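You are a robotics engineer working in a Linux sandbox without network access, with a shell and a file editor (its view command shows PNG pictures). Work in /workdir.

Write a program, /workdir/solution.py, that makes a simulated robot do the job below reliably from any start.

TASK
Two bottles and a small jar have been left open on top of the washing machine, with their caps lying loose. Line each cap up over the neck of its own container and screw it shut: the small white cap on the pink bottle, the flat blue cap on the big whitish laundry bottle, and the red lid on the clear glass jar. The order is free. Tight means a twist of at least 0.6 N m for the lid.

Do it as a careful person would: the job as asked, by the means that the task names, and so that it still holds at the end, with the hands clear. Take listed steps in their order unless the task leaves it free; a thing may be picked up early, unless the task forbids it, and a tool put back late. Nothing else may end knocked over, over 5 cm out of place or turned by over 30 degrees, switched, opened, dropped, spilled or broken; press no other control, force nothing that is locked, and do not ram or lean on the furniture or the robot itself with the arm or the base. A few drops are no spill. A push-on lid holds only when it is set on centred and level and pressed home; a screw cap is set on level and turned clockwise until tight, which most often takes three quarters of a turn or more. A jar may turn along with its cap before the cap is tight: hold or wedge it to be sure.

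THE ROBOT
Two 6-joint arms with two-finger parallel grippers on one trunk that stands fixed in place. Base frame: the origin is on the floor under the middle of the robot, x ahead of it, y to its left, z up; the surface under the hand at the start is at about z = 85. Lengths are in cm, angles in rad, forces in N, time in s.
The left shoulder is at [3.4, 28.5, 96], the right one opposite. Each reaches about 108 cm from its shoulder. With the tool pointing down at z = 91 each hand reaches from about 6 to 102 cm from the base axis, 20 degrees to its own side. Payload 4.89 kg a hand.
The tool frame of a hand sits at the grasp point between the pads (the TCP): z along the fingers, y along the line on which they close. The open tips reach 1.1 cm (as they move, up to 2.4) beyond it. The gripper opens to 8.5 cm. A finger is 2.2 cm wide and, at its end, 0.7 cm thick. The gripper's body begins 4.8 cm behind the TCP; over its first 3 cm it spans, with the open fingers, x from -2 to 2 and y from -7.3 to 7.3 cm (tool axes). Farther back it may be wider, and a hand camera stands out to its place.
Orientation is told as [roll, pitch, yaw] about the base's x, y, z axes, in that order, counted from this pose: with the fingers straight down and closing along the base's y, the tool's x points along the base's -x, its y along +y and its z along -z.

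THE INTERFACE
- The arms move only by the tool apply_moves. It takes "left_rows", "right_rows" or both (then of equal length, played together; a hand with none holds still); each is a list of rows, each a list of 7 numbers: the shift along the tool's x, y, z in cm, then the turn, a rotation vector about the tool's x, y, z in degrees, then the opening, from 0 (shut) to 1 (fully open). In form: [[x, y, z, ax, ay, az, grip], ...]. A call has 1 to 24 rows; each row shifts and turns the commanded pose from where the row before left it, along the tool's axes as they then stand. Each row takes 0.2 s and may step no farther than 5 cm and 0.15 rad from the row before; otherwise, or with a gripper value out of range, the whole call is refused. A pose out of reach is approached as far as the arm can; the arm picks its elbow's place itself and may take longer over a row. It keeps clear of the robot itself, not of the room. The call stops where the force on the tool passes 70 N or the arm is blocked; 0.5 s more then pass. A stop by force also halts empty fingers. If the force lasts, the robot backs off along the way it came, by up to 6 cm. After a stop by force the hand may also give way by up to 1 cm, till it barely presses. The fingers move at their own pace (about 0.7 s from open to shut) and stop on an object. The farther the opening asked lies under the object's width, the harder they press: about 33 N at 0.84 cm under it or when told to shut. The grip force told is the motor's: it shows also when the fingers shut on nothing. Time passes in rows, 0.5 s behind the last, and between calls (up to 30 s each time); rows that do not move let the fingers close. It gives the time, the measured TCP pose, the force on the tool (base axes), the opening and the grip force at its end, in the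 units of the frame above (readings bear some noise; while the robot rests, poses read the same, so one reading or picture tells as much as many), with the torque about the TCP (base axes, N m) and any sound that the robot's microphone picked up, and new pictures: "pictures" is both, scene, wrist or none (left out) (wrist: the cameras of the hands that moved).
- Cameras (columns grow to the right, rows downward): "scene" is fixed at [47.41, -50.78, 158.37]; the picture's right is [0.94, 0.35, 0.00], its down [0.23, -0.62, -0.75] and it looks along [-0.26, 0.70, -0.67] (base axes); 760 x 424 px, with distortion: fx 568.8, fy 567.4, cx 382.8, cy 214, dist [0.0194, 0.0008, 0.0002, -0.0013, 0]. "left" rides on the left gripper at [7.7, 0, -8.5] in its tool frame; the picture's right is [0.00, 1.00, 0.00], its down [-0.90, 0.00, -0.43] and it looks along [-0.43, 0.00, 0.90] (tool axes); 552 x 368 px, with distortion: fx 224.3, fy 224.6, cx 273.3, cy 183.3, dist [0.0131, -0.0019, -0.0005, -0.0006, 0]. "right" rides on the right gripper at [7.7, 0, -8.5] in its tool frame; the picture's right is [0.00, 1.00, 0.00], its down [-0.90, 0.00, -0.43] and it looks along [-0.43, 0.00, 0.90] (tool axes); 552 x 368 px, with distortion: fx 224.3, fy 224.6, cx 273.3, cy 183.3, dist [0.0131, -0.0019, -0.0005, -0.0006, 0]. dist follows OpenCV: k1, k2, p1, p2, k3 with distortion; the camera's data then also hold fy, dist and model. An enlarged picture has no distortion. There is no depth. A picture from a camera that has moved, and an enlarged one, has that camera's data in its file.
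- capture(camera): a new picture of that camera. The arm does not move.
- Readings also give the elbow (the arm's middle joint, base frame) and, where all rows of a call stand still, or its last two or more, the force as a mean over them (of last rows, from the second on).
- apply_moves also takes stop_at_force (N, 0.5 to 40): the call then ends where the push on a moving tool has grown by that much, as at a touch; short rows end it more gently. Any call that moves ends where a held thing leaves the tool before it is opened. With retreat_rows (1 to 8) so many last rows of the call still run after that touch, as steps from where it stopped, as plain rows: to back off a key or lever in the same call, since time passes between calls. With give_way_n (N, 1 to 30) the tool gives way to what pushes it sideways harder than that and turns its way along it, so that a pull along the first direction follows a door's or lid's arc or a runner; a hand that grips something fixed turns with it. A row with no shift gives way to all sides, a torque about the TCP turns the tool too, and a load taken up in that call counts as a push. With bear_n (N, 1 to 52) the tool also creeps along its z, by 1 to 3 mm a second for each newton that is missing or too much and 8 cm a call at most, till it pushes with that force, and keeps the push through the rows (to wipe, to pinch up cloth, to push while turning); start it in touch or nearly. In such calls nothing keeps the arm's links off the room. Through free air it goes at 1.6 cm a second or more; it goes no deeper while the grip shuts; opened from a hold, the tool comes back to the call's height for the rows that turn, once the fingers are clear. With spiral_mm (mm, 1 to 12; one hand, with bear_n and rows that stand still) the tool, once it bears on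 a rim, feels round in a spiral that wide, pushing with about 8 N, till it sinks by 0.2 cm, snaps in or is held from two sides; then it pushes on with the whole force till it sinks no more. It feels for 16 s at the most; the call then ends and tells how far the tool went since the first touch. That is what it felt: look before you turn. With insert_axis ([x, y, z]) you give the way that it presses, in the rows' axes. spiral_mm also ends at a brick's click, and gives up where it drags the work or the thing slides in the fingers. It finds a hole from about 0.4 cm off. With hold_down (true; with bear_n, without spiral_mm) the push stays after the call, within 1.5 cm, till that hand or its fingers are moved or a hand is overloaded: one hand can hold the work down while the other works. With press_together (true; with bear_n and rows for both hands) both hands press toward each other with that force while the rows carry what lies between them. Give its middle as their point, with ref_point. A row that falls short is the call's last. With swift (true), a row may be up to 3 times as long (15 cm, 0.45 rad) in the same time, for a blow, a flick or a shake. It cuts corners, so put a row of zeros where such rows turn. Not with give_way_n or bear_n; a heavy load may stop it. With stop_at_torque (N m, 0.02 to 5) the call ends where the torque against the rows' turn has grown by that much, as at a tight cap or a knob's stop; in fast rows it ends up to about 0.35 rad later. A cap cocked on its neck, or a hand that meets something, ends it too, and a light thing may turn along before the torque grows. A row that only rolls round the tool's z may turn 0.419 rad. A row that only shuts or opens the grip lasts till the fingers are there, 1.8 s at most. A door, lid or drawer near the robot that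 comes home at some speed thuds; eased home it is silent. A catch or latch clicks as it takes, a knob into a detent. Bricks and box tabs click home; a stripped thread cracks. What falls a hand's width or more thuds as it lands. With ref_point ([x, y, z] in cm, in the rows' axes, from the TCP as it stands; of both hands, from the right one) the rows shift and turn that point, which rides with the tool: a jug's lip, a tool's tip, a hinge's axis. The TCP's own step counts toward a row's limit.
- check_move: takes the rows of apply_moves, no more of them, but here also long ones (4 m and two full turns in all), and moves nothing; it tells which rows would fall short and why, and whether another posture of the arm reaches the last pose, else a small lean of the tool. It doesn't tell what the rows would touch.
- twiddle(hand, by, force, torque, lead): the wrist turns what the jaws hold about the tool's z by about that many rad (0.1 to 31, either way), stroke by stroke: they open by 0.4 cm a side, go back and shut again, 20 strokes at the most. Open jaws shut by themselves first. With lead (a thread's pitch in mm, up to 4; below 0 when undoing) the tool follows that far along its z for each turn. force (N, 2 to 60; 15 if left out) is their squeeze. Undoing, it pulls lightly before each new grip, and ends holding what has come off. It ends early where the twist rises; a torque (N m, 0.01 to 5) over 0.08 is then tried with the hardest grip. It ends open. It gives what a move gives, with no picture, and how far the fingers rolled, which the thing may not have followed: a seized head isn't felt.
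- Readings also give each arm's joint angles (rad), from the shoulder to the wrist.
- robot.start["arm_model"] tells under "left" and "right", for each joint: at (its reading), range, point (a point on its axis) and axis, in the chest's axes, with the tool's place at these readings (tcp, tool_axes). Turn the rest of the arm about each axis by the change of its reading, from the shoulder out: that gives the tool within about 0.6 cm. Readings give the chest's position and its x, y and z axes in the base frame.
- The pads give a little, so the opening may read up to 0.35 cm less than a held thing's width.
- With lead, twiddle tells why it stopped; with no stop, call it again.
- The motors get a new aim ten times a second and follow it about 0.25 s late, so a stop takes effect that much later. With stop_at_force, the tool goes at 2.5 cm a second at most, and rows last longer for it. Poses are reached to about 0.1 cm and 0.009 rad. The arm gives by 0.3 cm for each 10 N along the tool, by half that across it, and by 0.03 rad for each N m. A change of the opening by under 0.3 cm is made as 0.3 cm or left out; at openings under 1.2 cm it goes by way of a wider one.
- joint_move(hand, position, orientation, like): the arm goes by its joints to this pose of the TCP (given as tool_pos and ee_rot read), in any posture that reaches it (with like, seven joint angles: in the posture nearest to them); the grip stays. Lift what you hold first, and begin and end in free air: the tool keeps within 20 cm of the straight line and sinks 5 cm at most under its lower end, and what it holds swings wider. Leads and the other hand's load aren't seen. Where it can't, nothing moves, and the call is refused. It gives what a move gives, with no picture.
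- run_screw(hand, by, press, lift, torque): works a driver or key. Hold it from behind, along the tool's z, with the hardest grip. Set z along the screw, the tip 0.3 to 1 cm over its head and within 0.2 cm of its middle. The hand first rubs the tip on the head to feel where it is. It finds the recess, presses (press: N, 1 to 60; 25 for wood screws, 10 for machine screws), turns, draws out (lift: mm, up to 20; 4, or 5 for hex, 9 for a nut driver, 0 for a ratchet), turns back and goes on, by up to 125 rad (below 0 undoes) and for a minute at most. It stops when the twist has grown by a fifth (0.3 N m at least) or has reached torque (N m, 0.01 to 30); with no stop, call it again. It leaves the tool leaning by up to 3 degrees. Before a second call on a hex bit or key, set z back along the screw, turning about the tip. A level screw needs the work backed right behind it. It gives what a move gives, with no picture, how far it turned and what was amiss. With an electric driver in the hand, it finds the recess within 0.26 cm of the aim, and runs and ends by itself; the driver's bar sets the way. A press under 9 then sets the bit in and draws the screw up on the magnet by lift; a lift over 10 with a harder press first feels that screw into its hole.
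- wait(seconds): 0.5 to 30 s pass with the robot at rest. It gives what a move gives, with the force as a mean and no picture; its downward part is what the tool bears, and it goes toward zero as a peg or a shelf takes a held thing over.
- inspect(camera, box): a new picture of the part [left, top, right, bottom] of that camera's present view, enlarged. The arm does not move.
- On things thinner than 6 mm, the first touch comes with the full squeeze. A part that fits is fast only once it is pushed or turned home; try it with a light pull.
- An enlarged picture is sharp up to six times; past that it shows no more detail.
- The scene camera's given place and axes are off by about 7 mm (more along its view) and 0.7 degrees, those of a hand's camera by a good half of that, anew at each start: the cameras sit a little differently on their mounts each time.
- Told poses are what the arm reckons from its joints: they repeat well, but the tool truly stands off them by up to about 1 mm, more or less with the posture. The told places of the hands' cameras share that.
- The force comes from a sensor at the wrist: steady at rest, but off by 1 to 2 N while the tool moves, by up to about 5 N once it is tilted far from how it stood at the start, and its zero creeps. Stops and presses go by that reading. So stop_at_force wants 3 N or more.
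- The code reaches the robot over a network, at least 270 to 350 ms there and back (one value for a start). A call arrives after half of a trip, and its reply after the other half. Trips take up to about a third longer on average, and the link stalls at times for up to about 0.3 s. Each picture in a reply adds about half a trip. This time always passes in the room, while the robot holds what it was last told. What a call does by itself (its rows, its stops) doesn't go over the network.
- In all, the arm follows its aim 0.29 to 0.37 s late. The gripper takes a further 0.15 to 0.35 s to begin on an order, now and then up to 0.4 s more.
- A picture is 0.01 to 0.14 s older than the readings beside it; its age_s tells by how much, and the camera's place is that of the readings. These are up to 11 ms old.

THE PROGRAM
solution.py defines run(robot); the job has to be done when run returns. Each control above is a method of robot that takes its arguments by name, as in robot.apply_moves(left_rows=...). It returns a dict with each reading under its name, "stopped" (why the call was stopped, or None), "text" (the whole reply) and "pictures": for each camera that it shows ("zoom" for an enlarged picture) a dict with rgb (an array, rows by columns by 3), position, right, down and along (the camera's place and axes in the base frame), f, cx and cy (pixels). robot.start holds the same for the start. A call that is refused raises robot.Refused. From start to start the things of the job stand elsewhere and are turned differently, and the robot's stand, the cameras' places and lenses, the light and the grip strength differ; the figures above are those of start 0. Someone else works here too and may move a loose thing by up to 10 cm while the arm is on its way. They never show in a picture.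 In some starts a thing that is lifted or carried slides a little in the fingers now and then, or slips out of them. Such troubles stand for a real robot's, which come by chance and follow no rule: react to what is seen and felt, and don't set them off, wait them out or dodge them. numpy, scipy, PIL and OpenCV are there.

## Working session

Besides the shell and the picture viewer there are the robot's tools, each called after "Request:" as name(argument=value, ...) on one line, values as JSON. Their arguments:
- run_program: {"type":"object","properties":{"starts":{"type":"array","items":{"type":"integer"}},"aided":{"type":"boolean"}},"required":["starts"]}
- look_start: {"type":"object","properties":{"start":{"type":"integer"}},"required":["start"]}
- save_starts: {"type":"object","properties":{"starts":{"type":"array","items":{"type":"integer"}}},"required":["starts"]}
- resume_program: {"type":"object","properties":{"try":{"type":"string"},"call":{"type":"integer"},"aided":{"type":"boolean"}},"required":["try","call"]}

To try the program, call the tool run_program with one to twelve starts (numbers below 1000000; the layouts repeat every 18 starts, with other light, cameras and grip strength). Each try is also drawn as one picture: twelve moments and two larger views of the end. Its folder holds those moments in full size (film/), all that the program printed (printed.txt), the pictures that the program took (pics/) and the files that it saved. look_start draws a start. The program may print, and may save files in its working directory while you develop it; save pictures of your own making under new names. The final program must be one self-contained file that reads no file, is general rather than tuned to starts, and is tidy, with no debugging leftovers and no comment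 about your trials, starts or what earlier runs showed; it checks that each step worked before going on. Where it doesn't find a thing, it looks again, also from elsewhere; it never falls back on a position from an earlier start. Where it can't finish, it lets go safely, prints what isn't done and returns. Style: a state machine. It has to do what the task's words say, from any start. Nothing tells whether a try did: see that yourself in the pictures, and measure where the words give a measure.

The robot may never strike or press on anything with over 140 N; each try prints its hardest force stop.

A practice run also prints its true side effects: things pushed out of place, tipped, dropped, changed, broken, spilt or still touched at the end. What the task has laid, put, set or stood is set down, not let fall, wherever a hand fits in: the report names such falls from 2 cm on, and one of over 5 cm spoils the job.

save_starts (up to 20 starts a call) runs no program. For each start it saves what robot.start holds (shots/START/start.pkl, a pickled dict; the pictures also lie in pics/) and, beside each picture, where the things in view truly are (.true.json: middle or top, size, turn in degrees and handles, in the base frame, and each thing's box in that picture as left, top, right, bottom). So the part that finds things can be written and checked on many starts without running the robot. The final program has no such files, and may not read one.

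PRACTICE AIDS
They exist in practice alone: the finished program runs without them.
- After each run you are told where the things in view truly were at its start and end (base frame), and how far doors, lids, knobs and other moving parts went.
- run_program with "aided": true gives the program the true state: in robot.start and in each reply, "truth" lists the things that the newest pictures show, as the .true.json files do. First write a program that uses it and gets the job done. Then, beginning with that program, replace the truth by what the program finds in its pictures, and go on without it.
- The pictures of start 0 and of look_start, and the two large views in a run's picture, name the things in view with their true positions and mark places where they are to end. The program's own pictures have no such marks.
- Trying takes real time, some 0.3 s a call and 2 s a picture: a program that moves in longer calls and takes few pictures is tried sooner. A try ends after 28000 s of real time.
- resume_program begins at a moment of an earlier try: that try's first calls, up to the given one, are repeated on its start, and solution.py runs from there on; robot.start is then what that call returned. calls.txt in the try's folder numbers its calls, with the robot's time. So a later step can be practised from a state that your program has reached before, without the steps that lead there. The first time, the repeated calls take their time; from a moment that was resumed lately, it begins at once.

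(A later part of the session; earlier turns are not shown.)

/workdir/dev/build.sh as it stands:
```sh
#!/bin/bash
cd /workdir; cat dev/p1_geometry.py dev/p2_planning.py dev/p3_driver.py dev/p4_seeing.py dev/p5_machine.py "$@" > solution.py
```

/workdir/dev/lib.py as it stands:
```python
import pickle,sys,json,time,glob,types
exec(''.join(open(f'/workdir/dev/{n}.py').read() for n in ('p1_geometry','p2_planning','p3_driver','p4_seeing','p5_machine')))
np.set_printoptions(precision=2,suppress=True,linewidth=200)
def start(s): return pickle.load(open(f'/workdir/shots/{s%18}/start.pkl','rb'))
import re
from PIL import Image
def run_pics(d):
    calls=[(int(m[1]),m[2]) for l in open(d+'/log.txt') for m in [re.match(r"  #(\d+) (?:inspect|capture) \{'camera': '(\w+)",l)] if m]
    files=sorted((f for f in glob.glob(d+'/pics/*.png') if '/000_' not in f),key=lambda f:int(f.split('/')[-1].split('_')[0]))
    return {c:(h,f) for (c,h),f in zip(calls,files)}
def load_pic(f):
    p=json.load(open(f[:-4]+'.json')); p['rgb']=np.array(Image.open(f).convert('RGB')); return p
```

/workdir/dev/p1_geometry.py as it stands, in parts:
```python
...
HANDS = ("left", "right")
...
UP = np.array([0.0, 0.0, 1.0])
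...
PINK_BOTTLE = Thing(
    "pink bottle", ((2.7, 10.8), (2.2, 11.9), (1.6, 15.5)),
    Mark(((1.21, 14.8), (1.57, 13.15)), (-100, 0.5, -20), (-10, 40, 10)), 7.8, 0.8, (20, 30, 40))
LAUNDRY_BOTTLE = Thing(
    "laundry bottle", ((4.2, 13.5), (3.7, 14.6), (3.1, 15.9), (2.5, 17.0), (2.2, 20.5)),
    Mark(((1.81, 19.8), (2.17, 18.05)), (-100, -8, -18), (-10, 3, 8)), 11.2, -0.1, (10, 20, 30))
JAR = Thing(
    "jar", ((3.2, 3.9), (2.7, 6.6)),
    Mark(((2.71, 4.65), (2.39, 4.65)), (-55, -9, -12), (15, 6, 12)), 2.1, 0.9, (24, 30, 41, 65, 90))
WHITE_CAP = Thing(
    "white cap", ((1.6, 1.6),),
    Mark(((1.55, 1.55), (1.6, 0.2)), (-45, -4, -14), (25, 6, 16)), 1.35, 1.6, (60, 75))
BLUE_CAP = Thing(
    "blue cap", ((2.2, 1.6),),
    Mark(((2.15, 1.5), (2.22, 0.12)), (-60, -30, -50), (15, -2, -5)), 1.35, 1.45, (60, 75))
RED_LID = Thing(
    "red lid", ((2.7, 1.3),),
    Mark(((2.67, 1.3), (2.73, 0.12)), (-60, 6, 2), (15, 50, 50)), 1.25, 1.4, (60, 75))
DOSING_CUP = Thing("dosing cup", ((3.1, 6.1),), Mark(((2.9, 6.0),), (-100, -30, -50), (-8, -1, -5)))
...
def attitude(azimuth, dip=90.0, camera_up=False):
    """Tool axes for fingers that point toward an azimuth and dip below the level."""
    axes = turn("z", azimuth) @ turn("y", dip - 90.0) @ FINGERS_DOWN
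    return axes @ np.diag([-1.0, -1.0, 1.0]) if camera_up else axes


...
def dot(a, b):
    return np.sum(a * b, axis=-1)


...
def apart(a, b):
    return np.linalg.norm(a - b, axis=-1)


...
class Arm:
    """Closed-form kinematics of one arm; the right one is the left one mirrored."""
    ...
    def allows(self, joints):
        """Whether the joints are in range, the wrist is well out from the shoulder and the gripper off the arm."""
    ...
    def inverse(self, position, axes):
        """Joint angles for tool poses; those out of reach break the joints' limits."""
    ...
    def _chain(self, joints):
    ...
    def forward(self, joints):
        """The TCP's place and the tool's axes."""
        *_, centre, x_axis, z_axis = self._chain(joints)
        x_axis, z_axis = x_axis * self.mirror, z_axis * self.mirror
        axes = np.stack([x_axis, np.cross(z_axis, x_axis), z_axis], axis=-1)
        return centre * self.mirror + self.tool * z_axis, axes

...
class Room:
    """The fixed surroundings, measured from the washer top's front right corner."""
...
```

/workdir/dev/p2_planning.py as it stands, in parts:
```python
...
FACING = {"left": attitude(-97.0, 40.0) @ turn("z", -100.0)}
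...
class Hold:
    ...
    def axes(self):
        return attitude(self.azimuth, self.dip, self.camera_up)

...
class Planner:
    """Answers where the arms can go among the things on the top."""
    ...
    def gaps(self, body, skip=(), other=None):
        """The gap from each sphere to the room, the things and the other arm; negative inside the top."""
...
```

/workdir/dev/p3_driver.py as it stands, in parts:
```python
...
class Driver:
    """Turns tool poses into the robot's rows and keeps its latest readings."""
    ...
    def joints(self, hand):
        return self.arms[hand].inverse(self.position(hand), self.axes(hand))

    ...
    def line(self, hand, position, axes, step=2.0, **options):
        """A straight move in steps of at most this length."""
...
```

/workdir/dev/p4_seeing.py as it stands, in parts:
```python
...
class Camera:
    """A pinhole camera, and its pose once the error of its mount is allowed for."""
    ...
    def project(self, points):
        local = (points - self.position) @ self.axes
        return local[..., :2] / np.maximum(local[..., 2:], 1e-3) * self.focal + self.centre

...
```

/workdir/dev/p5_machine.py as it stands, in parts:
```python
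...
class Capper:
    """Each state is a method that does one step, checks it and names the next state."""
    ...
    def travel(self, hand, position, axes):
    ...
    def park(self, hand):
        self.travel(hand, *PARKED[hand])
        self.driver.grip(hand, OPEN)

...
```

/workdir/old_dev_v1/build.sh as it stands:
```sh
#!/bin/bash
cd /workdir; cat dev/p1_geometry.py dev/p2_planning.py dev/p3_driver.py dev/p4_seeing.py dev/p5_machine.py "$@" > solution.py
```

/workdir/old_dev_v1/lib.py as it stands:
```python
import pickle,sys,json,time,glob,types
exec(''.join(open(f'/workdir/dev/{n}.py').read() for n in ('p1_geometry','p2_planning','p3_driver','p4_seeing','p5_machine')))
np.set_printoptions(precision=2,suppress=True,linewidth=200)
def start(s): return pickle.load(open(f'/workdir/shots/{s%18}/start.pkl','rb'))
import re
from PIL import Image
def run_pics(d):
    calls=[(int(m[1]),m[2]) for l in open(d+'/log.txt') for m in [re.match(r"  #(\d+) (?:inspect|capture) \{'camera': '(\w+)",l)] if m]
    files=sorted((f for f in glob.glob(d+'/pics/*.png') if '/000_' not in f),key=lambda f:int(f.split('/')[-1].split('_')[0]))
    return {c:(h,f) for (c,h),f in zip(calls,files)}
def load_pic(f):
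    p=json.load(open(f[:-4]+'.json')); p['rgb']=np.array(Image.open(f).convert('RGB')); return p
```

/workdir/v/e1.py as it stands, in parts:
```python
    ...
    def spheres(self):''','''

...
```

View /workdir/runs/017_start6/film.png

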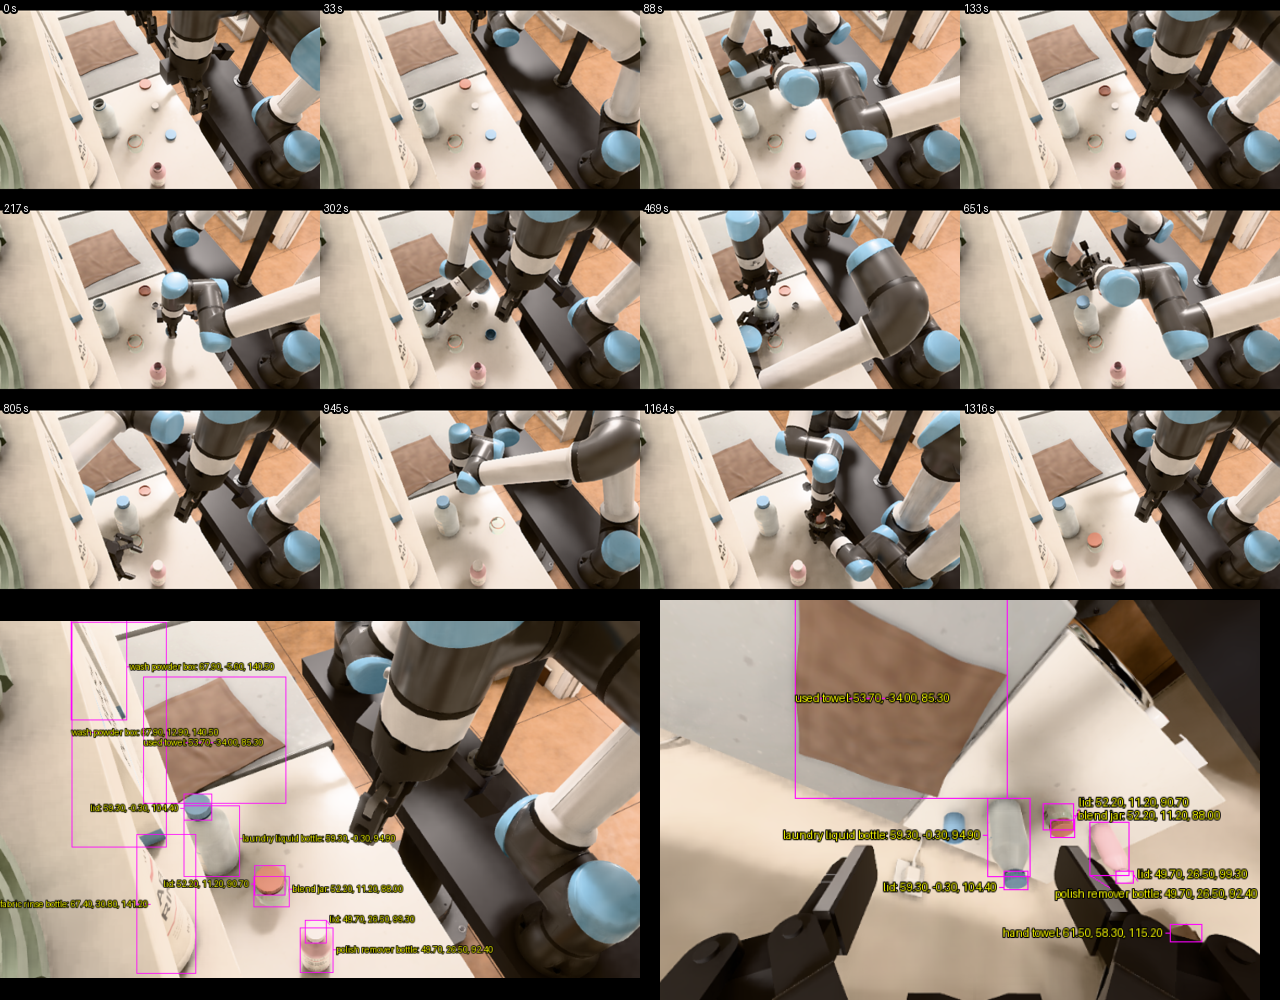

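```bash
cd /workdir; grep -l "leant\|hardest press" runs/01[5-7]*/log.txt; grep -h -o "the [a-z]* [a-z ]* leant[^']*" runs/0*/log.txt | sort | uniq -c; sed -n 129,167p runs/017_start7/log.txt | grep -v truth | cut -c1-230; sed -n '700,1400p' runs/017_start7/log.txt | grep "cpu=" ; cat > v/d3.py <<'EOF'
exec(open('dev/lib.py').read())
st=start(7); P,c=None,np.array([26,-23.]); arms={h:Arm(h,st) for h in HANDS}
for p in ([43.07,-5.19,110.28],[43.44,-5.26,111.43],[43.76,-1.18,112.85]):
    j=arms['right'].inverse(np.array(p),FACING['right']); cs,r=arms['right'].spheres(j,7.); k=(cs[:,2]-r).argmin(); print(j,k,cs[k],(cs[:,2]-r)[k], cs[18],cs[19],cs[24])
print(FACING)
EOF
python3 v/d3.py
```

```text
runs/017_start16/log.txt
runs/017_start6/log.txt
runs/017_start7/log.txt
      1 the left forearm leant on something, up to 25 N
      1 the left forearm leant on something, up to 26 N
      1 the left forearm leant on something, up to 32 N
      1 the left forearm leant on something, up to 45 N
      1 the left forearm leant on something, up to 7 N
      1 the left forearm leant on something, up to 80 N
      1 the left upper arm leant on something, up to 51 N
      1 the left upper arm leant on something, up to 87 N
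      1 the left upper arm leant on something, up to 93 N
      1 the left upper arm leant on something, up to 97 N
      1 the right forearm leant on something, up to 115 N
      1 the right forearm leant on something, up to 168 N
      1 the right forearm leant on something, up to 170 N
      3 the right forearm leant on something, up to 171 N
      1 the right forearm leant on something, up to 172 N
      1 the right forearm leant on something, up to 179 N
      1 the right forearm leant on something, up to 181 N
      1 the right forearm leant on something, up to 20 N
      2 the right forearm leant on something, up to 204 N
      3 the right forearm leant on something, up to 5 N
      1 the right forearm leant on something, up to 63 N
      1 the right forearm leant on something, up to 64 N
      1 the right forearm leant on something, up to 7 N
      1 the right forearm leant on something, up to 79 N
      1 the right forearm leant on something, up to 81 N
      2 the right forearm leant on something, up to 9 N
      1 the right forearm leant on something, up to 98 N
TURN_OVER
  #68 t=64.1 r n=1  p=[36.04, -29.99, 122.08] yaw=35 F=[0.0, 0.5, 1.4] T=[-0.17, 0.16, -0.03] w=6.43
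  #69 t=67.3 r n=10  p=[46.12, -7.17, 114.17] yaw=51 F=[0.0, -0.5, 0.4] T=[0.02, 0.03, 0.0] w=6.43
  #70 t=69.3 r n=5  p=[44.51, 3.74, 106.69] yaw=54 F=[0.0, -0.5, 0.3] T=[0.05, 0.04, 0.03] w=6.43
  #71 t=71.8 r n=8  p=[37.85, 16.28, 90.4] yaw=68 F=[0.2, -0.5, 0.4] T=[0.08, 0.06, 0.02] w=6.43
  #72 inspect {'camera': 'right', 'box': [200, 136, 348, 284]}
     find r=2.15 h=1.50 guess=[37.9  16.36] -> [37.96 16.41] cover=0.95 scale=1.005 ok
     hollow False
  #73 t=73.5 r n=1  p=[37.94, 16.34, 90.45] yaw=68 F=[0.4, -0.8, 0.5] T=[0.13, 0.07, 0.0] w=6.43
  #74 t=75.7 r n=6 {'stop_at_force': 8} p=[37.95, 16.39, 87.48] yaw=68 F=[-0.1, -0.6, 0.7] T=[0.07, -0.02, 0.02] w=6.43
  #75 t=78.1 r n=1  p=[37.95, 16.39, 87.49] yaw=68 F=[-0.1, -0.7, 0.3] T=[0.09, -0.01, 0.0] w=4.32
  #76 t=79.7 r n=3  p=[37.95, 16.41, 90.42] yaw=68 F=[-0.2, -0.6, -0.4] T=[0.08, -0.02, -0.02] w=4.32
  #77 t=83.5 r n=14  p=[20.64, -9.66, 110.21] yaw=91 F=[2.2, -1.0, -2.5] T=[0.16, 0.26, -0.09] w=4.32
  #78 t=87.7 r n=16  p=[43.86, -1.35, 112.83] yaw=99 F=[0.2, 3.4, -1.7] T=[0.46, 0.06, 0.02] w=4.32
  #79 t=89.2 l n=1  p=[40.05, 26.01, 128.04] yaw=-60 F=[-0.6, 0.7, 0.0] T=[-0.09, -0.08, -0.01] w=6.43
  #80 t=92.6 l n=11  p=[44.56, 5.07, 118.27] yaw=-1 F=[-2.7, 0.4, -0.6] T=[-0.09, -0.22, 0.39] w=6.43
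  #81 t=95.6 l n=10 {'stop_at_force': 8} p=[44.21, 1.3, 115.01] yaw=-1 F=[-2.3, 0.6, -0.5] T=[-0.09, -0.18, 0.35] w=6.43
  #82 t=98.0 l n=1  p=[44.23, 1.29, 115.1] yaw=-1 F=[-2.2, -0.2, 0.4] T=[-0.13, -0.25, 0.54] w=4.35
  #83 t=99.8 r n=1  p=[43.83, -1.34, 112.82] yaw=99 F=[0.3, 3.6, -1.3] T=[0.43, 0.06, 0.04] w=6.39
  #84 t=101.8 r n=5  p=[43.06, -4.78, 110.19] yaw=98 F=[0.3, 3.1, -1.3] T=[0.41, 0.05, 0.07] w=6.39 ['the right forearm leant on something, up to 64 N', 'hardest press of base, trunk or arm so far: 62 N']
  #85 t=107.5 r n=24  p=[35.24, -28.16, 117.63] yaw=37 F=[0.1, -0.5, 0.4] T=[0.03, 0.08, -0.03] w=6.39 ['the right forearm leant on something, up to 63 N', 'hardest press of base, trunk or arm so far: 62 N']
  #86 t=109.1 r n=2  p=[36.38, -30.22, 121.76] yaw=35 F=[-0.3, 0.2, 0.5] T=[-0.11, 0.05, -0.03] w=6.39 ['hardest press of base, trunk or arm so far: 62 N']
  #87 t=110.7 r n=1  p=[36.39, -30.23, 121.76] yaw=35 F=[-0.5, 0.4, 0.7] T=[-0.13, 0.05, -0.04] w=8.53 ['hardest press of base, trunk or arm so far: 62 N']
  #88 t=113.9 l n=11  p=[37.92, 16.48, 90.5] yaw=-15 F=[-0.4, 0.0, -0.7] T=[0.01, -0.06, 0.01] w=4.35 ['hardest press of base, trunk or arm so far: 62 N']
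  #89 t=116.7 l n=9 {'stop_at_force': 4} p=[37.98, 16.36, 87.6] yaw=-15 F=[0.0, 0.2, 1.0] T=[-0.06, -0.01, 0.01] w=4.35 STOP stopped in row 9 (left hand): the force on the tool changed by as much ['hardest press of base, trunk or 
  #90 t=118.5 l n=1  p=[37.97, 16.36, 87.6] yaw=-15 F=[0.2, 0.6, 0.5] T=[-0.1, 0.03, 0.02] w=6.43 ['hardest press of base, trunk or arm so far: 62 N']
  #91 t=120.2 l n=3  p=[37.98, 16.46, 90.46] yaw=-15 F=[-0.3, 0.3, -0.9] T=[-0.05, -0.04, 0.01] w=6.43 ['hardest press of base, trunk or arm so far: 62 N']
  #92 t=121.8 l n=2  p=[36.92, 11.53, 92.32] yaw=-18 F=[-0.1, 0.8, -0.5] T=[-0.11, -0.02, 0.01] w=6.43 ['hardest press of base, trunk or arm so far: 62 N']
  #93 t=124.8 l n=10  p=[45.34, 19.04, 117.86] yaw=-45 F=[-0.3, 0.6, -0.7] T=[-0.08, -0.03, 0.0] w=6.43 ['hardest press of base, trunk or arm so far: 62 N']
  #94 t=126.7 l n=5  p=[40.12, 25.98, 128.0] yaw=-60 F=[-0.4, 0.2, -0.3] T=[-0.03, -0.04, -0.01] w=6.43 ['hardest press of base, trunk or arm so far: 62 N']
  #95 t=128.5 l n=1  p=[40.12, 25.96, 128.0] yaw=-60 F=[0.0, 0.8, -0.1] T=[-0.1, 0.01, -0.01] w=8.53 ['hardest press of base, trunk or arm so far: 62 N']
  #96 t=129.7 r n=1  p=[35.98, -30.01, 121.95] yaw=35 F=[0.1, 0.3, 0.6] T=[-0.1, 0.12, -0.03] w=8.53 ['hardest press of base, trunk or arm so far: 62 N']
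  t=679 #409 shift red l r az-52 dip75 [49.   9.2]->[35.   9.2] [] cpu=1
  t=722 #435 shift pink  l az60 dip40 [46.9 21.8]->[43.4 27.9] [] cpu=11
  t=786 #465 shift pink  l az60 dip40 [43.3 27.9]->[46.9 21.8] [] cpu=11
  t=888 #504 shift pink  l az60 dip40 [46.8 21.8]->[43.3 27.8] [] cpu=10
  t=948 #536 shift pink  l az60 dip40 [43.3 27.8]->[46.9 21.8] [] cpu=11
  t=1016 #567 shift pink  l az60 dip40 [46.8 21.9]->[43.3 28. ] [] cpu=10
  t=1082 #600 shift pink  l az60 dip40 [43.2 28. ]->[46.9 21.8] [] cpu=11
  t=1150 #631 shift pink  l az60 dip40 [46.8 21.9]->[43.3 27.9] [] cpu=11
  t=1215 #663 shift pink  l az60 dip40 [43.1 27.9]->[46.9 21.8] [] cpu=1
  t=1258 #688 shift pink  l az60 dip40 [43.2 27.9]->[46.9 21.8] [] cpu=1
  t=1318 #720 shift red l r az-52 dip75 [35.   9.2]->[49.   9.2] [] cpu=1
  t=1361 #747 shift laund l az-120 dip30 [49.8 -0.5]->[53.  -1.6] [] cpu=1
[ 0.14  0.76  1.92 -0.76  0.74 -1.79] 24 [ 52.17 -22.    91.18] 86.77933527775137 [ 52.05 -34.84  91.77] [ 52.32 -36.82  91.77] [ 52.17 -22.    91.18]
[ 0.14  0.73  1.92 -0.79  0.74 -1.79] 24 [ 52.56 -22.11  92.37] 87.9684012426504 [ 52.39 -34.95  92.95] [ 52.66 -36.93  92.95] [ 52.56 -22.11  92.37]
[ 0.24  0.75  1.85 -0.94  0.77 -1.93] 24 [ 52.25 -16.97  92.63] 88.23005484942446 [ 53.47 -29.75  93.41] [ 53.94 -31.69  93.41] [ 52.25 -16.97  92.63]
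{'left': array([[-0.99, -0.1 , -0.09],
       [ 0.01,  0.65, -0.76],
       [ 0.13, -0.75, -0.64]]), 'right': array([[ 0.1 ,  0.99,  0.09],
       [-0.65, -0.01,  0.76],
       [ 0.75, -0.13,  0.64]])}
```

```bash
cd /workdir; ls runs/017_start6/film runs/017_start7/film; grep -n "leant" runs/017_start6/log.txt runs/017_start16/log.txt | cut -c1-330; grep -n -m2 -B4 "hardest press" runs/017_start16/log.txt | cut -c1-330
```

```text
runs/017_start6/film:
00_0s.png
01_33s.png
02_88s.png
03_133s.png
04_217s.png
05_302s.png
06_469s.png
07_651s.png
08_805s.png
09_945s.png
10_1164s.png
11_1316s.png

runs/017_start7/film:
00_0s.png
01_46s.png
02_89s.png
03_141s.png
04_224s.png
05_320s.png
06_497s.png
07_650s.png
08_816s.png
09_1018s.png
10_1192s.png
11_1414s.png
runs/017_start6/log.txt:139:  #75 t=90.9 r n=2  p=[43.06, -4.97, 110.17] yaw=97 F=[0.7, 0.6, -1.9] T=[0.32, -0.06, 0.14] w=7.44 ['the right forearm leant on something, up to 168 N']
runs/017_start6/log.txt:141:  #76 t=94.9 r n=10 {'stop_at_force': 8} p=[44.19, -1.26, 112.56] yaw=99 F=[0.5, 0.3, -2.1] T=[0.29, -0.07, 0.12] w=7.44 ['the right forearm leant on something, up to 170 N']
runs/017_start6/log.txt:198:  #111 t=159.1 r n=2  p=[43.16, -5.03, 110.12] yaw=96 F=[0.9, 0.6, -1.8] T=[0.28, -0.1, 0.18] w=5.24 ['the right forearm leant on something, up to 171 N']
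runs/017_start6/log.txt:199:  #112 t=163.1 r n=10 {'stop_at_force': 8} p=[44.28, -1.49, 112.35] yaw=100 F=[1.0, 0.4, -2.0] T=[0.28, -0.12, 0.18] w=5.24 ['the right forearm leant on something, up to 172 N']
runs/017_start6/log.txt:253:  #149 t=229.9 r n=2  p=[43.01, -4.91, 110.09] yaw=97 F=[0.8, 0.2, -1.9] T=[0.28, -0.06, 0.17] w=6.4 ['the right forearm leant on something, up to 171 N']
runs/017_start6/log.txt:254:  #150 t=233.9 r n=10 {'stop_at_force': 8} p=[44.2, -1.45, 112.63] yaw=99 F=[0.8, 0.5, -2.5] T=[0.34, -0.09, 0.18] w=6.4 ['the right forearm leant on something, up to 171 N']
runs/017_start6/log.txt:379:  #230 t=373.2 r n=2  p=[42.88, -5.0, 109.97] yaw=97 F=[0.8, 0.6, -2.3] T=[0.36, -0.06, 0.17] w=6.44 ['the right forearm leant on something, up to 179 N']
runs/017_start6/log.txt:380:  #231 t=377.3 r n=10 {'stop_at_force': 8} p=[44.31, -1.42, 112.47] yaw=100 F=[0.6, 0.4, -2.4] T=[0.32, -0.09, 0.14] w=6.44 ['the right forearm leant on something, up to 181 N']
runs/017_start6/log.txt:601:  #376 t=656.0 r n=5  p=[42.96, -4.92, 109.96] yaw=97 F=[0.6, 0.6, -2.3] T=[0.33, -0.03, 0.13] w=5.2 ['the right forearm leant on something, up to 204 N']
runs/017_start6/log.txt:602:  #377 t=662.9 r n=24  p=[35.5, -28.06, 117.51] yaw=36 F=[0.6, -0.7, -0.4] T=[0.12, 0.09, 0.07] w=5.2 ['the right forearm leant on something, up to 204 N']
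runs/017_start6/log.txt:856:  #538 t=956.3 r n=2  p=[43.18, -5.04, 110.21] yaw=98 F=[1.5, 0.4, -2.5] T=[0.34, -0.16, 0.26] w=7.44 ['the right forearm leant on something, up to 98 N']
runs/017_start6/log.txt:858:  #539 t=959.3 r n=10 {'stop_at_force': 8} p=[44.04, -1.31, 112.46] yaw=99 F=[1.5, 0.6, -2.4] T=[0.37, -0.15, 0.25] w=7.44 ['the right forearm leant on something, up to 115 N']
runs/017_start16/log.txt:331:  #191 t=335.7 l n=3  p=[62.54, 22.46, 93.22] yaw=-0 F=[2.2, -0.1, -4.2] T=[0.0, -0.21, 0.03] w=5.32 ['the left forearm leant on something, up to 25 N']
runs/017_start16/log.txt:334:  #192 t=337.5 l n=1  p=[62.53, 22.56, 93.06] yaw=-0 F=[1.9, -0.3, -2.5] T=[0.0, -0.23, 0.05] w=8.05 ['the left forearm leant on something, up to 26 N']
```

View /workdir/runs/017_start7/film.png

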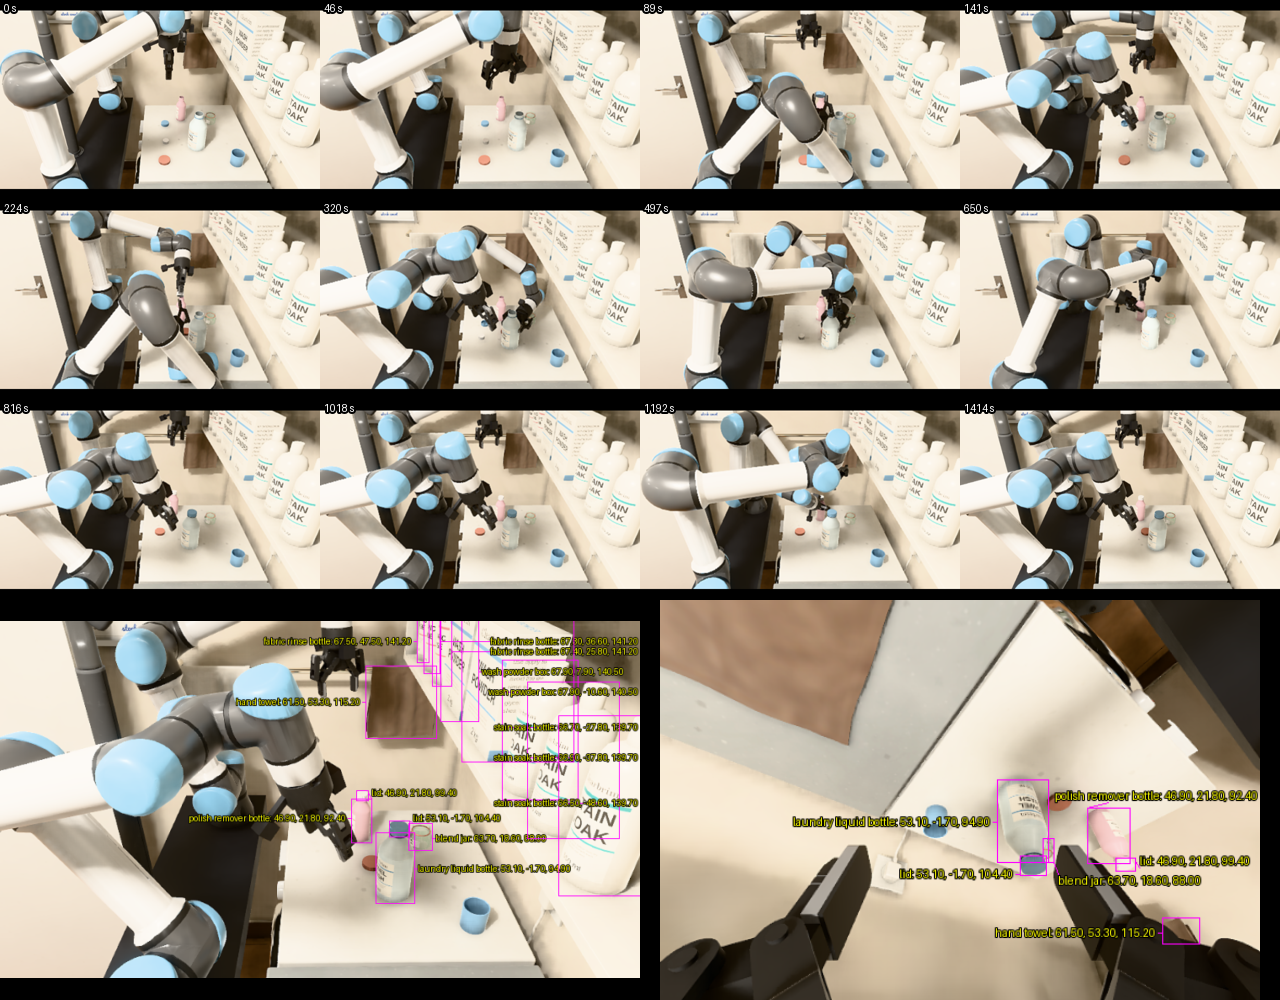

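```bash
cd /workdir; sed -n 312,338p runs/017_start16/log.txt | grep -v truth | cut -c1-200; grep "cpu=" runs/017_start16/log.txt; cat > v/d3.py <<'EOF'
exec(open('dev/lib.py').read())
from PIL import ImageDraw
st=start(7); arms={h:Arm(h,st) for h in HANDS}
pic=st['pictures']['scene']; cam=Camera(pic)
im=Image.open('runs/017_start7/film/02_89s.png').convert('RGB'); k=im.size[0]/pic['rgb'].shape[1]; print(im.size,k)
im=im.resize((im.size[0]*2,im.size[1]*2),Image.LANCZOS); k*=2; d=ImageDraw.Draw(im)
j=arms['right'].inverse(np.array([43.86,-1.35,112.83]),FACING['right']); cs,r=arms['right'].spheres(j,4.3)
for c,rr in list(zip(cs,r))[:33]:
    u=cam.project(c)*k; R=rr*cam.focal[0]*k/dot(c-cam.position,cam.axes[:,2]); d.ellipse([*(u-R),*(u+R)],outline='red')
im.save('v/m.png')
st=start(16); a=Arm('left',st)
for dip in (20,30,40):
  for up in (False,True):
    j=a.inverse(np.array([62.54,22.46,93.22]),attitude(0,dip,up)); cs,r=a.spheres(j,5.3); print(dip,up,j,np.degrees(j[1]+j[2]),cs[18],cs[19],cs[24],cs[28])
print(st['arm_model']['left'])
EOF
python3 v/d3.py
```

```text
   turned 261
TIGHTEN
  #180 t=309.2 r n=1  p=[49.37, 22.73, 101.13] yaw=130 F=[-0.3, 0.2, -0.3] T=[-0.02, -0.06, -0.03] w=4.43
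  #181 t=312.5 r n=11  p=[49.38, 22.74, 101.11] yaw=-150 F=[-0.2, -0.1, 0.0] T=[0.02, -0.05, -0.02] w=4.43
  #182 t=314.3 r n=1  p=[49.38, 22.72, 101.12] yaw=-150 F=[0.2, -0.7, 0.6] T=[-0.02, -0.04, -0.02] w=3.13
  #183 t=316.7 r n=24 {'bear_n': 8, 'stop_at_torque': 0.78} p=[49.4, 22.69, 101.1] yaw=-162 F=[0.3, 0.1, -0.1] T=[0.0, -0.11, -0.34] w=3.16 STOP stopped in row 6 (right hand): the torque grew by the a
   turned 273
LET_GO
  #184 t=318.3 r n=1  p=[49.42, 22.7, 101.1] yaw=-162 F=[-0.4, 0.3, -0.3] T=[-0.02, -0.07, -0.03] w=4.43
  #185 t=319.9 r n=3  p=[49.3, 22.7, 104.18] yaw=-162 F=[-0.2, 0.2, -0.1] T=[-0.01, -0.04, -0.03] w=4.43
  #186 t=322.3 r n=7  p=[46.27, 10.02, 119.09] yaw=147 F=[0.2, 0.2, 0.5] T=[-0.04, 0.02, 0.0] w=4.43
  #187 t=326.7 r n=17  p=[36.08, -29.97, 121.91] yaw=35 F=[0.4, -0.6, 0.9] T=[0.05, 0.09, 0.04] w=4.43
  #188 t=328.4 r n=1  p=[36.1, -29.96, 121.93] yaw=35 F=[0.0, -1.0, 1.0] T=[0.11, 0.04, 0.04] w=8.48
  #189 t=330.0 l n=3  p=[48.57, 22.65, 93.46] yaw=0 F=[2.0, -0.2, -4.4] T=[-0.01, -0.26, 0.01] w=5.32
  #190 t=334.1 l n=16  p=[62.55, 22.5, 93.52] yaw=0 F=[2.2, 0.0, -3.7] T=[-0.02, -0.15, 0.0] w=5.32
  #191 t=335.7 l n=3  p=[62.54, 22.46, 93.22] yaw=-0 F=[2.2, -0.1, -4.2] T=[0.0, -0.21, 0.03] w=5.32 ['the left forearm leant on something, up to 25 N']
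  #192 t=337.5 l n=1  p=[62.53, 22.56, 93.06] yaw=-0 F=[1.9, -0.3, -2.5] T=[0.0, -0.23, 0.05] w=8.05 ['the left forearm leant on something, up to 26 N']
  #193 t=339.8 l n=7  p=[55.06, 22.51, 95.78] yaw=0 F=[2.6, 0.1, -1.6] T=[-0.01, -0.08, 0.0] w=8.05
  #194 t=341.6 l n=4  p=[55.17, 26.56, 103.86] yaw=-23 F=[1.8, -0.2, -2.4] T=[-0.01, -0.16, 0.01] w=8.05
  #195 t=345.2 l n=13  p=[40.0, 25.96, 128.04] yaw=-60 F=[0.3, 0.3, -0.7] T=[-0.04, 0.02, -0.02] w=8.05
  t=64 #64 cap laund r az-8 dip20 [ 56.5 -11.7]->[52.2 -8.1] [128, -202] cpu=1
  t=200 #138 cap pink  l az0 dip20 [63.4 22.6]->[49.4 22.6] [210, -120] cpu=1
  t=346 #208 shift jar l az8 dip65 [61.9 10.6]->[47.9 10.6] [] cpu=2
  t=384 #230 cap jar l az-68 dip24u [48.1 10.7]->[48.1 10.7] [142, 82] cpu=2
  t=512 #292 shift jar l az8 dip65 [47.8 10.5]->[61.9 10.6] [] cpu=1
(640, 400) 0.8421052631578947
20 False [0.17 0.63 2.3  4.14 1.73 0.06] 167.77150082488052 [38.58 35.57 92.12] [38.93 37.54 92.12] [35.7  23.18 90.25] [ 40.14  22.4  102.44]
20 True [ 0.17  0.63  2.3   4.14  1.73 -3.08] 167.77150082488052 [38.58 35.57 92.12] [38.93 37.54 92.12] [35.7  23.18 90.25] [ 40.14  22.4  102.44]
30 False [0.17 0.49 2.31 3.83 1.71 0.08] 160.0581596068782 [38.7  35.82 96.7 ] [39.03 37.79 96.7 ] [35.6  23.46 94.97] [ 42.08  22.38 106.18]
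30 True [ 0.17  0.49  2.31  3.83  1.71 -3.06] 160.0581596068782 [38.7  35.82 96.7 ] [39.03 37.79 96.7 ] [35.6  23.46 94.97] [ 42.08  22.38 106.18]
40 False [0.16 0.37 2.27 3.51 1.69 0.1 ] 151.48910101556183 [ 39.58  36.01 101.16] [ 39.89  37.99 101.16] [36.33 23.67 99.64] [ 44.64  22.36 109.54]
40 True [ 0.16  0.37  2.27  3.51  1.69 -3.04] 151.48910101556183 [ 39.58  36.01 101.16] [ 39.89  37.99 101.16] [36.33 23.67 99.64] [ 44.64  22.36 109.54]
{'at': [0.12444, -0.21939, 0.0, 1.38422, 1.16623, 1.57254, 0.12252], 'range': [[-2.96706, 2.96706], [-1.65806, 1.95477], [0.0, 0.0], [0.03491, 2.86234], [-1.15192, 4.76475], [-2.96706, 2.96706], [-3.05433, 3.05433]], 'point': [[6.0, 42.0, 0.0], [4.29, 28.31, 0.0], [4.29, 28.31, 0.0], [-3.26, 42.45, 41.48], [32.47, 37.98, 56.96], [30.9, 25.38, 56.96], [40.83, 24.15, 46.97]], 'axis': [[0.0, 0.0, -1.0], [0.1242, 0.9923, 0.0], [0.0, 0.0, 0.0], [0.1242, 0.9923, 0.0], [-0.1242, -0.9923, 0.0], [0.9923, -0.1242, 0.0013], [-0.0015, -0.0015, 1.0]], 'slides': [False, False, False, False, False, False, False], 'tcp': [40.86, 24.17, 32.77], 'tool_axes': [[-1.0, 0.0019, -0.0015], [0.0019, 1.0, 0.0015], [0.0015, 0.0015, -1.0]]}
```

View /workdir/v/m.png

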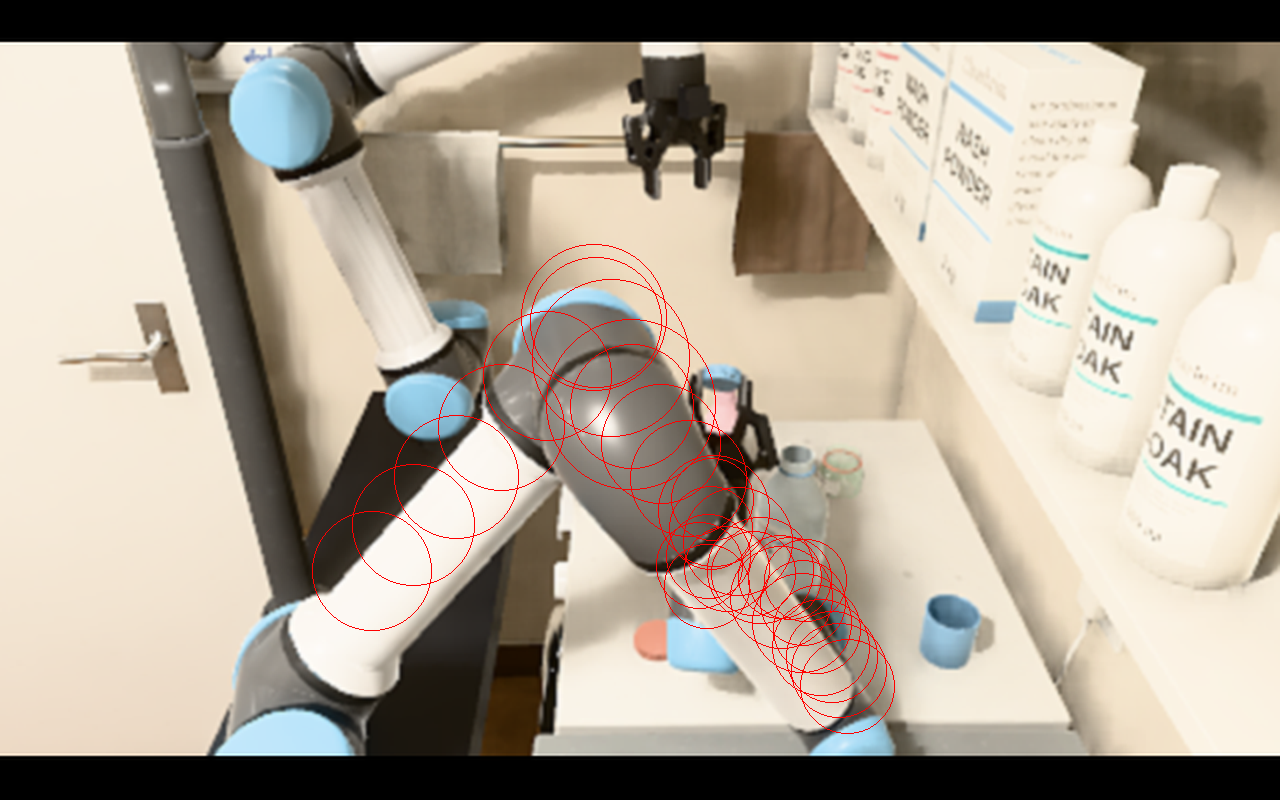

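```bash
cd /workdir; cat > dev/x4.py <<'EOF'

def run(robot):
    d=Driver(robot); C=Capper(robot); d=C.driver
    C.room=Room(np.array([26,-13.])); C.places={PINK_BOTTLE:np.array([54.4,31.5]),LAUNDRY_BOTTLE:np.array([59.5,-3.5]),JAR:np.array([55.7,20.8]),DOSING_CUP:np.array([70,-3.]),BLUE_CAP:np.array([47.8,23]),WHITE_CAP:np.array([47.8,8]),RED_LID:np.array([46.8,-5])}
    C.travel('left',np.array([36,34,132.]),attitude(0)); C.park('right'); arm=d.arms['right']
    def config(phi,z,linkang,swing,pan,which):
        # forearm phi degrees from straight down; link direction linkang degrees below the outward level
        le=np.pi-np.radians(phi); ze=z+arm.fore*np.cos(np.radians(phi))+(arm.wrist*np.sin(np.radians(linkang)) if which else 0)
        lift=np.arccos((ze-arm.base[2])/arm.upper); bend=(le-np.radians(linkang)-arm.low[3])%(2*np.pi)+arm.low[3]
        return np.array([pan,lift,le-lift,bend,swing,0.])
    for phi,la,sw,pan,which in PROBES:
        J=[config(phi,85+h,la,sw,pan,which) for h in np.arange(12,3,-.3)]
        try:
            if not arm.allows(J[0]): print(phi,la,'not allowed',J[0]); continue
            C.travel('right',*arm.forward(J[0]))
        except Trouble as e: print(phi,la,e); continue
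        for j in J[3:]:
            s=d.line('right',*arm.forward(j)); L=[l for l in d.reading['text'].split('\n') if 'leant' in l]
            if s or L:
                jj=d.joints('right'); a,e,f,l,c,_,z=arm._chain(jj); cs,r=arm.spheres(jj,8.5); low=cs[:,2]-r
                print(phi,la,sw,'fore',np.round(f*arm.mirror,1),'w1',round(f[2]-85,2),'centre',round(c[2]-85,2),'model',low.argmin(),round(low.min()-85,2),L,(s or '')[:90]); break
        d.line('right',*arm.forward(J[0]),step=.5)
PROBES=[(0,-150,1.57,-.45,0),(8,-150,1.57,-.35,0),(18,-150,1.57,-.3,0),(30,-150,1.57,-.25,0),(42,-150,1.57,-.25,0),(52,-150,1.57,-.25,0)]
EOF
cat > v/d3.py <<'EOF'
exec(open('dev/lib.py').read())
st=start(14); arm=Arm('right',st)
pl=Planner({'right':arm},Room(np.array([26,-13.])),{PINK_BOTTLE:np.array([54.4,31.5]),LAUNDRY_BOTTLE:np.array([59.5,-3.5]),JAR:np.array([55.7,20.8]),DOSING_CUP:np.array([70,-3.])},{})
def config(phi,z,linkang,swing,pan,which):
        le=np.pi-np.radians(phi); ze=z+arm.fore*np.cos(np.radians(phi))+(arm.wrist*np.sin(np.radians(linkang)) if which else 0)
        lift=np.arccos((ze-arm.base[2])/arm.upper); bend=(le-np.radians(linkang)-arm.low[3])%(2*np.pi)+arm.low[3]
        return np.array([pan,lift,le-lift,bend,swing,0.])
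for phi,which,las in [(p,0,(-60,-30,-15,-160,180)) for p in (4,12,22,32,42,52)]+[(35,1,(20,45,70,90,110,135)),(55,1,(20,45,70,90,110,135))]:
  for la in las:
    for sw in (.4,.8,1.57,2.3):
      for pan in (-.1,):
        js=np.array([config(phi,85+h,la,sw,pan,which) for h in (12,5)]); cs,r=arm.spheres(js,8.5)
        if arm.allows(js).all() and (cs[1,33:,2]-r[33:]).min()>87 and pl.gaps((cs[0],r)).min()>3: print(phi,which,la,sw,pan,cs[1,18].round(),cs[1,28].round(),round(pl.gaps((cs[1],r)).min(),1),(cs[1,:,2]-r).argmin())
EOF
python3 v/d3.py
```

```text
12 0 -160 0.4 -0.1 [ 42. -45.  90.] [ 33. -31.  94.] 15.6 24
12 0 180 0.4 -0.1 [ 42. -45.  90.] [ 32. -31.  90.] 16.9 29
22 0 -160 0.4 -0.1 [ 50. -46.  90.] [ 41. -32.  94.] 8.4 24
22 0 -160 0.8 -0.1 [ 50. -46.  90.] [ 41. -32.  94.] 10.4 24
22 0 180 0.4 -0.1 [ 50. -46.  90.] [ 41. -32.  90.] 10.6 29
22 0 180 0.8 -0.1 [ 50. -46.  90.] [ 41. -32.  90.] -14.3 29
32 0 -160 0.4 -0.1 [ 59. -47.  90.] [ 50. -33.  94.] 1.6 24
32 0 -160 0.8 -0.1 [ 59. -47.  90.] [ 50. -33.  94.] 7.0 24
32 0 -160 1.57 -0.1 [ 59. -47.  90.] [ 50. -33.  94.] 9.5 24
32 0 180 0.4 -0.1 [ 59. -47.  90.] [ 50. -33.  90.] 3.0 29
32 0 180 0.8 -0.1 [ 59. -47.  90.] [ 50. -33.  90.] -14.3 29
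42 0 180 0.8 -0.1 [ 68. -47.  90.] [ 58. -34.  90.] -14.3 29
35 1 135 0.4 -0.1 [ 55. -46.  97.] [ 48. -33.  89.] 7.1 28
35 1 135 0.8 -0.1 [ 55. -46.  97.] [ 48. -33.  89.] 12.9 29
55 1 110 0.8 -0.1 [ 72. -48.  99.] [ 69. -35.  89.] 3.6 28
55 1 110 1.57 -0.1 [ 72. -48.  99.] [ 69. -35.  89.] 3.6 28
55 1 135 0.8 -0.1 [ 73. -48.  97.] [ 67. -35.  89.] 1.2 29
55 1 135 1.57 -0.1 [ 73. -48.  97.] [ 67. -35.  89.] -14.3 29/workdir/v/d3.py:6: RuntimeWarning: invalid value encountered in arccos
  lift=np.arccos((ze-arm.base[2])/arm.upper); bend=(le-np.radians(linkang)-arm.low[3])%(2*np.pi)+arm.low[3]
```

```bash
cd /workdir; sed -i 's/^PROBES=.*/PROBES=[(6,-150,.4,-.1,0),(12,-150,.4,-.1,0),(22,-150,.8,-.1,0),(32,-150,.8,-.1,0),(42,-150,1.57,-.1,0),(52,-160,1.57,-.1,0),(35,135,.4,-.1,1),(35,135,.8,-.1,1),(35,110,.4,-.1,1),(40,90,.35,-.1,1),(50,110,1.57,-.1,1),(22,180,.4,-.1,0),(30,160,.4,-.1,1)]/' dev/x4.py; dev/build.sh dev/x4.py; python3 -c "import solution"
```

```text
(no output)
```

Request:
run_program(starts=[14])

```text
start 14: the program ran to its end; ended at 287 s after 178 calls; force stops 1, the hardest at 84 N; side effects: none; picture: runs/018_start14/film.png
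truly, at the start (base frame, cm): polish remover bottle middle [54.4, 31.5, 92.4], turned 40.0 degrees; laundry liquid bottle middle [59.5, -3.5, 94.9], turned 148.0 degrees; blend jar middle [55.7, 20.8, 88.0], turned -33.0 degrees; fabric rinse bottle middle [67.4, 35.8, 141.2], turned -91.0 degrees; hand towel middle [61.5, 63.3, 115.2], its own corners [[51.1, 62.0, 103.3], [72.0, 61.3, 104.3], [70.9, 65.2, 103.7], [50.6, 63.9, 104.8]], 8% lying open; stain soak bottle middle [66.7, -17.8, 139.7], turned -82.0 degrees; wash powder box middle [67.9, -0.6, 140.5], turned -89.0 degrees; wash powder box middle [67.9, 17.9, 140.5], turned -89.0 degrees; lid middle [47.8, 23.0, 85.8], turned -90.0 degrees; stain soak bottle middle [66.9, -27.8, 139.7], turned -85.0 degrees; lid middle [46.8, -5.0, 85.6], turned -90.0 degrees; lid middle [47.8, 8.0, 85.8], turned -90.0 degrees; washing machine soap drawer middle [33.7, 35.5, 77.0], slid to 0.0 (shut 0.0, open 20.0)
truly, at the end (base frame, cm): polish remover bottle middle [54.4, 31.5, 92.4], turned 40.0 degrees; laundry liquid bottle middle [59.5, -3.5, 94.9], turned 148.0 degrees; blend jar middle [55.7, 20.8, 88.0], turned -33.0 degrees; lid middle [46.8, -5.0, 85.6], turned -90.0 degrees; lid middle [47.8, 8.0, 85.8], turned -90.0 degrees; fabric rinse bottle middle [67.4, 35.8, 141.2], turned -91.0 degrees; wash powder box middle [67.9, 17.9, 140.5], turned -89.0 degrees; lid middle [47.8, 23.0, 85.8], turned -90.0 degrees; washing machine program dial middle [24.6, 17.5, 77.6], turned to 0.0 degrees (shut 0.0, open 315.0); dosing cup middle [70.0, -3.0, 88.0], turned -90.0 degrees; hand towel middle [61.5, 63.3, 115.2], its own corners [[51.1, 62.0, 103.3], [72.0, 61.3, 104.3], [70.9, 65.2, 103.7], [50.6, 63.9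, 104.8]], 8% lying open
truly, parts that move: washing machine soap drawer slides from 0 (shut) to 200 (open) mm: 0 at the start, 0 to 0 on the way, 0 at the end; tumble dryer water tank slides from 0 (shut) to 200 (open) mm: 0 at the start, 0 to 0 on the way, 0 at the end; tumble dryer program dial turns from 0 (shut) to 315 (open) degrees: 0 at the start, 0 to 0 on the way, 0 at the end; washing machine program dial turns from 0 (shut) to 315 (open) degrees: 0 at the start, 0 to 0 on the way, 0 at the end
6 -150 not allowed [-0.1         0.3453303   2.6915426  -0.62831853  0.4         0.        ]
12 -150 0.4 fore [ 39.2 -45.2  91.9] w1 6.89 centre 11.94 model 24 1.48 ['the right forearm leant on something, up to 90 N'] 
22 -150 0.8 fore [ 48.2 -46.2  92. ] w1 6.99 centre 11.93 model 24 1.6 ['the right forearm leant on something, up to 37 N'] 
32 -150 not allowed [-0.1         0.63363976  1.94944753  5.20108117  0.8         0.        ]
42 -150 not allowed [-0.1         0.78253211  1.62602225  5.02654825  1.57        0.        ]
52 -160 not allowed [-0.1         0.93780574  1.2962157   5.02654825  1.57        0.        ]
35 135 0.4 fore [ 55.2 -46.9  96.8] w1 11.77 centre 4.72 model 28 -0.38 ['the right wrist leant on something, up to 34 N'] 
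35 135 0.8 fore [ 54.1 -46.8  97.5] w1 12.51 centre 5.46 model 29 0.14 ['the right wrist leant on something, up to 61 N'] 
solution.py:1674: RuntimeWarning: invalid value encountered in arccos
  lift=np.arccos((ze-arm.base[2])/arm.upper); bend=(le-np.radians(linkang)-arm.low[3])%(2*np.pi)+arm.low[3]
35 110 not allowed [-0.1                nan         nan  0.61086524  0.4         0.        ]
40 90 0.35 fore [ 55.1 -47.  101. ] w1 15.97 centre 6.06 model 99 -0.2 [] stopped in row 1 (right hand): the force on the tool passed its limit at 84 N (the reading
50 110 1.57 fore [ 67.3 -48.2  99.3] w1 14.3 centre 4.9 model 28 -0.44 ['the right wrist leant on something, up to 7 N'] 
22 180 0.4 fore [ 48.1 -46.2  91.8] w1 6.85 centre 6.92 model 29 1.84 ['the right forearm leant on something, up to 75 N'] 
30 160 0.4 fore [ 53.9 -46.8  93.6] w1 8.59 centre 5.13 model 29 0.1 ['the right wrist leant on something, up to 12 N']
```

```bash
cd /workdir; python3 - <<'EOF'
s=open('dev/x4.py').read()
s=s[:s.index('PROBES=[')]
s+='''    def laun(): return next(np.array(t['centre']) for t in d.reading['truth'] if t['name']=='laundry liquid bottle')
    C.park('right')
    for extra in (0.,5.,-5.):
        b=laun(); C.places[LAUNDRY_BOTTLE]=b[:2]; v=b*arm.mirror-arm.base; rho=np.hypot(*v[:2])-extra; pan0=-np.arctan2(v[1],v[0])
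        phi=min(np.arange(15,60,.25),key=lambda p:abs(np.hypot(*(arm._chain(config(p,95.5,-170,.4,0,0))[2]-arm.base)[:2])-rho))
        J=[config(phi,95.5,-170,.4,pan0-g/rho,0) for g in np.arange(15,3,-.3)]
        try: C.travel('right',*arm.forward(J[0]))
        except Trouble as e: print(extra,e); continue
        for j in J[1:]:
            s=d.line('right',*arm.forward(j))
            if s or apart(laun(),b)>0.12:
                a,e,f,*_=arm._chain(d.joints('right')); w=b*arm.mirror-f; o=np.cross(a,UP)
                print('lateral',extra,'phi',phi,'bottle from fore_end: across',round(dot(w,a),2),'out',round(dot(w,o),2),'moved',np.round(laun()-b,2),s); break
        d.line('right',*arm.forward(J[0]),step=.5)
PROBES=[(32,-175,.4,.1,0),(42,-178,.4,.2,0),(50,178,.4,.25,0),(56,172,.4,.3,0)]
'''
open('dev/x4.py','w').write(s)
EOF
dev/build.sh dev/x4.py; python3 -c "import solution"
```

```text
(no output)
```

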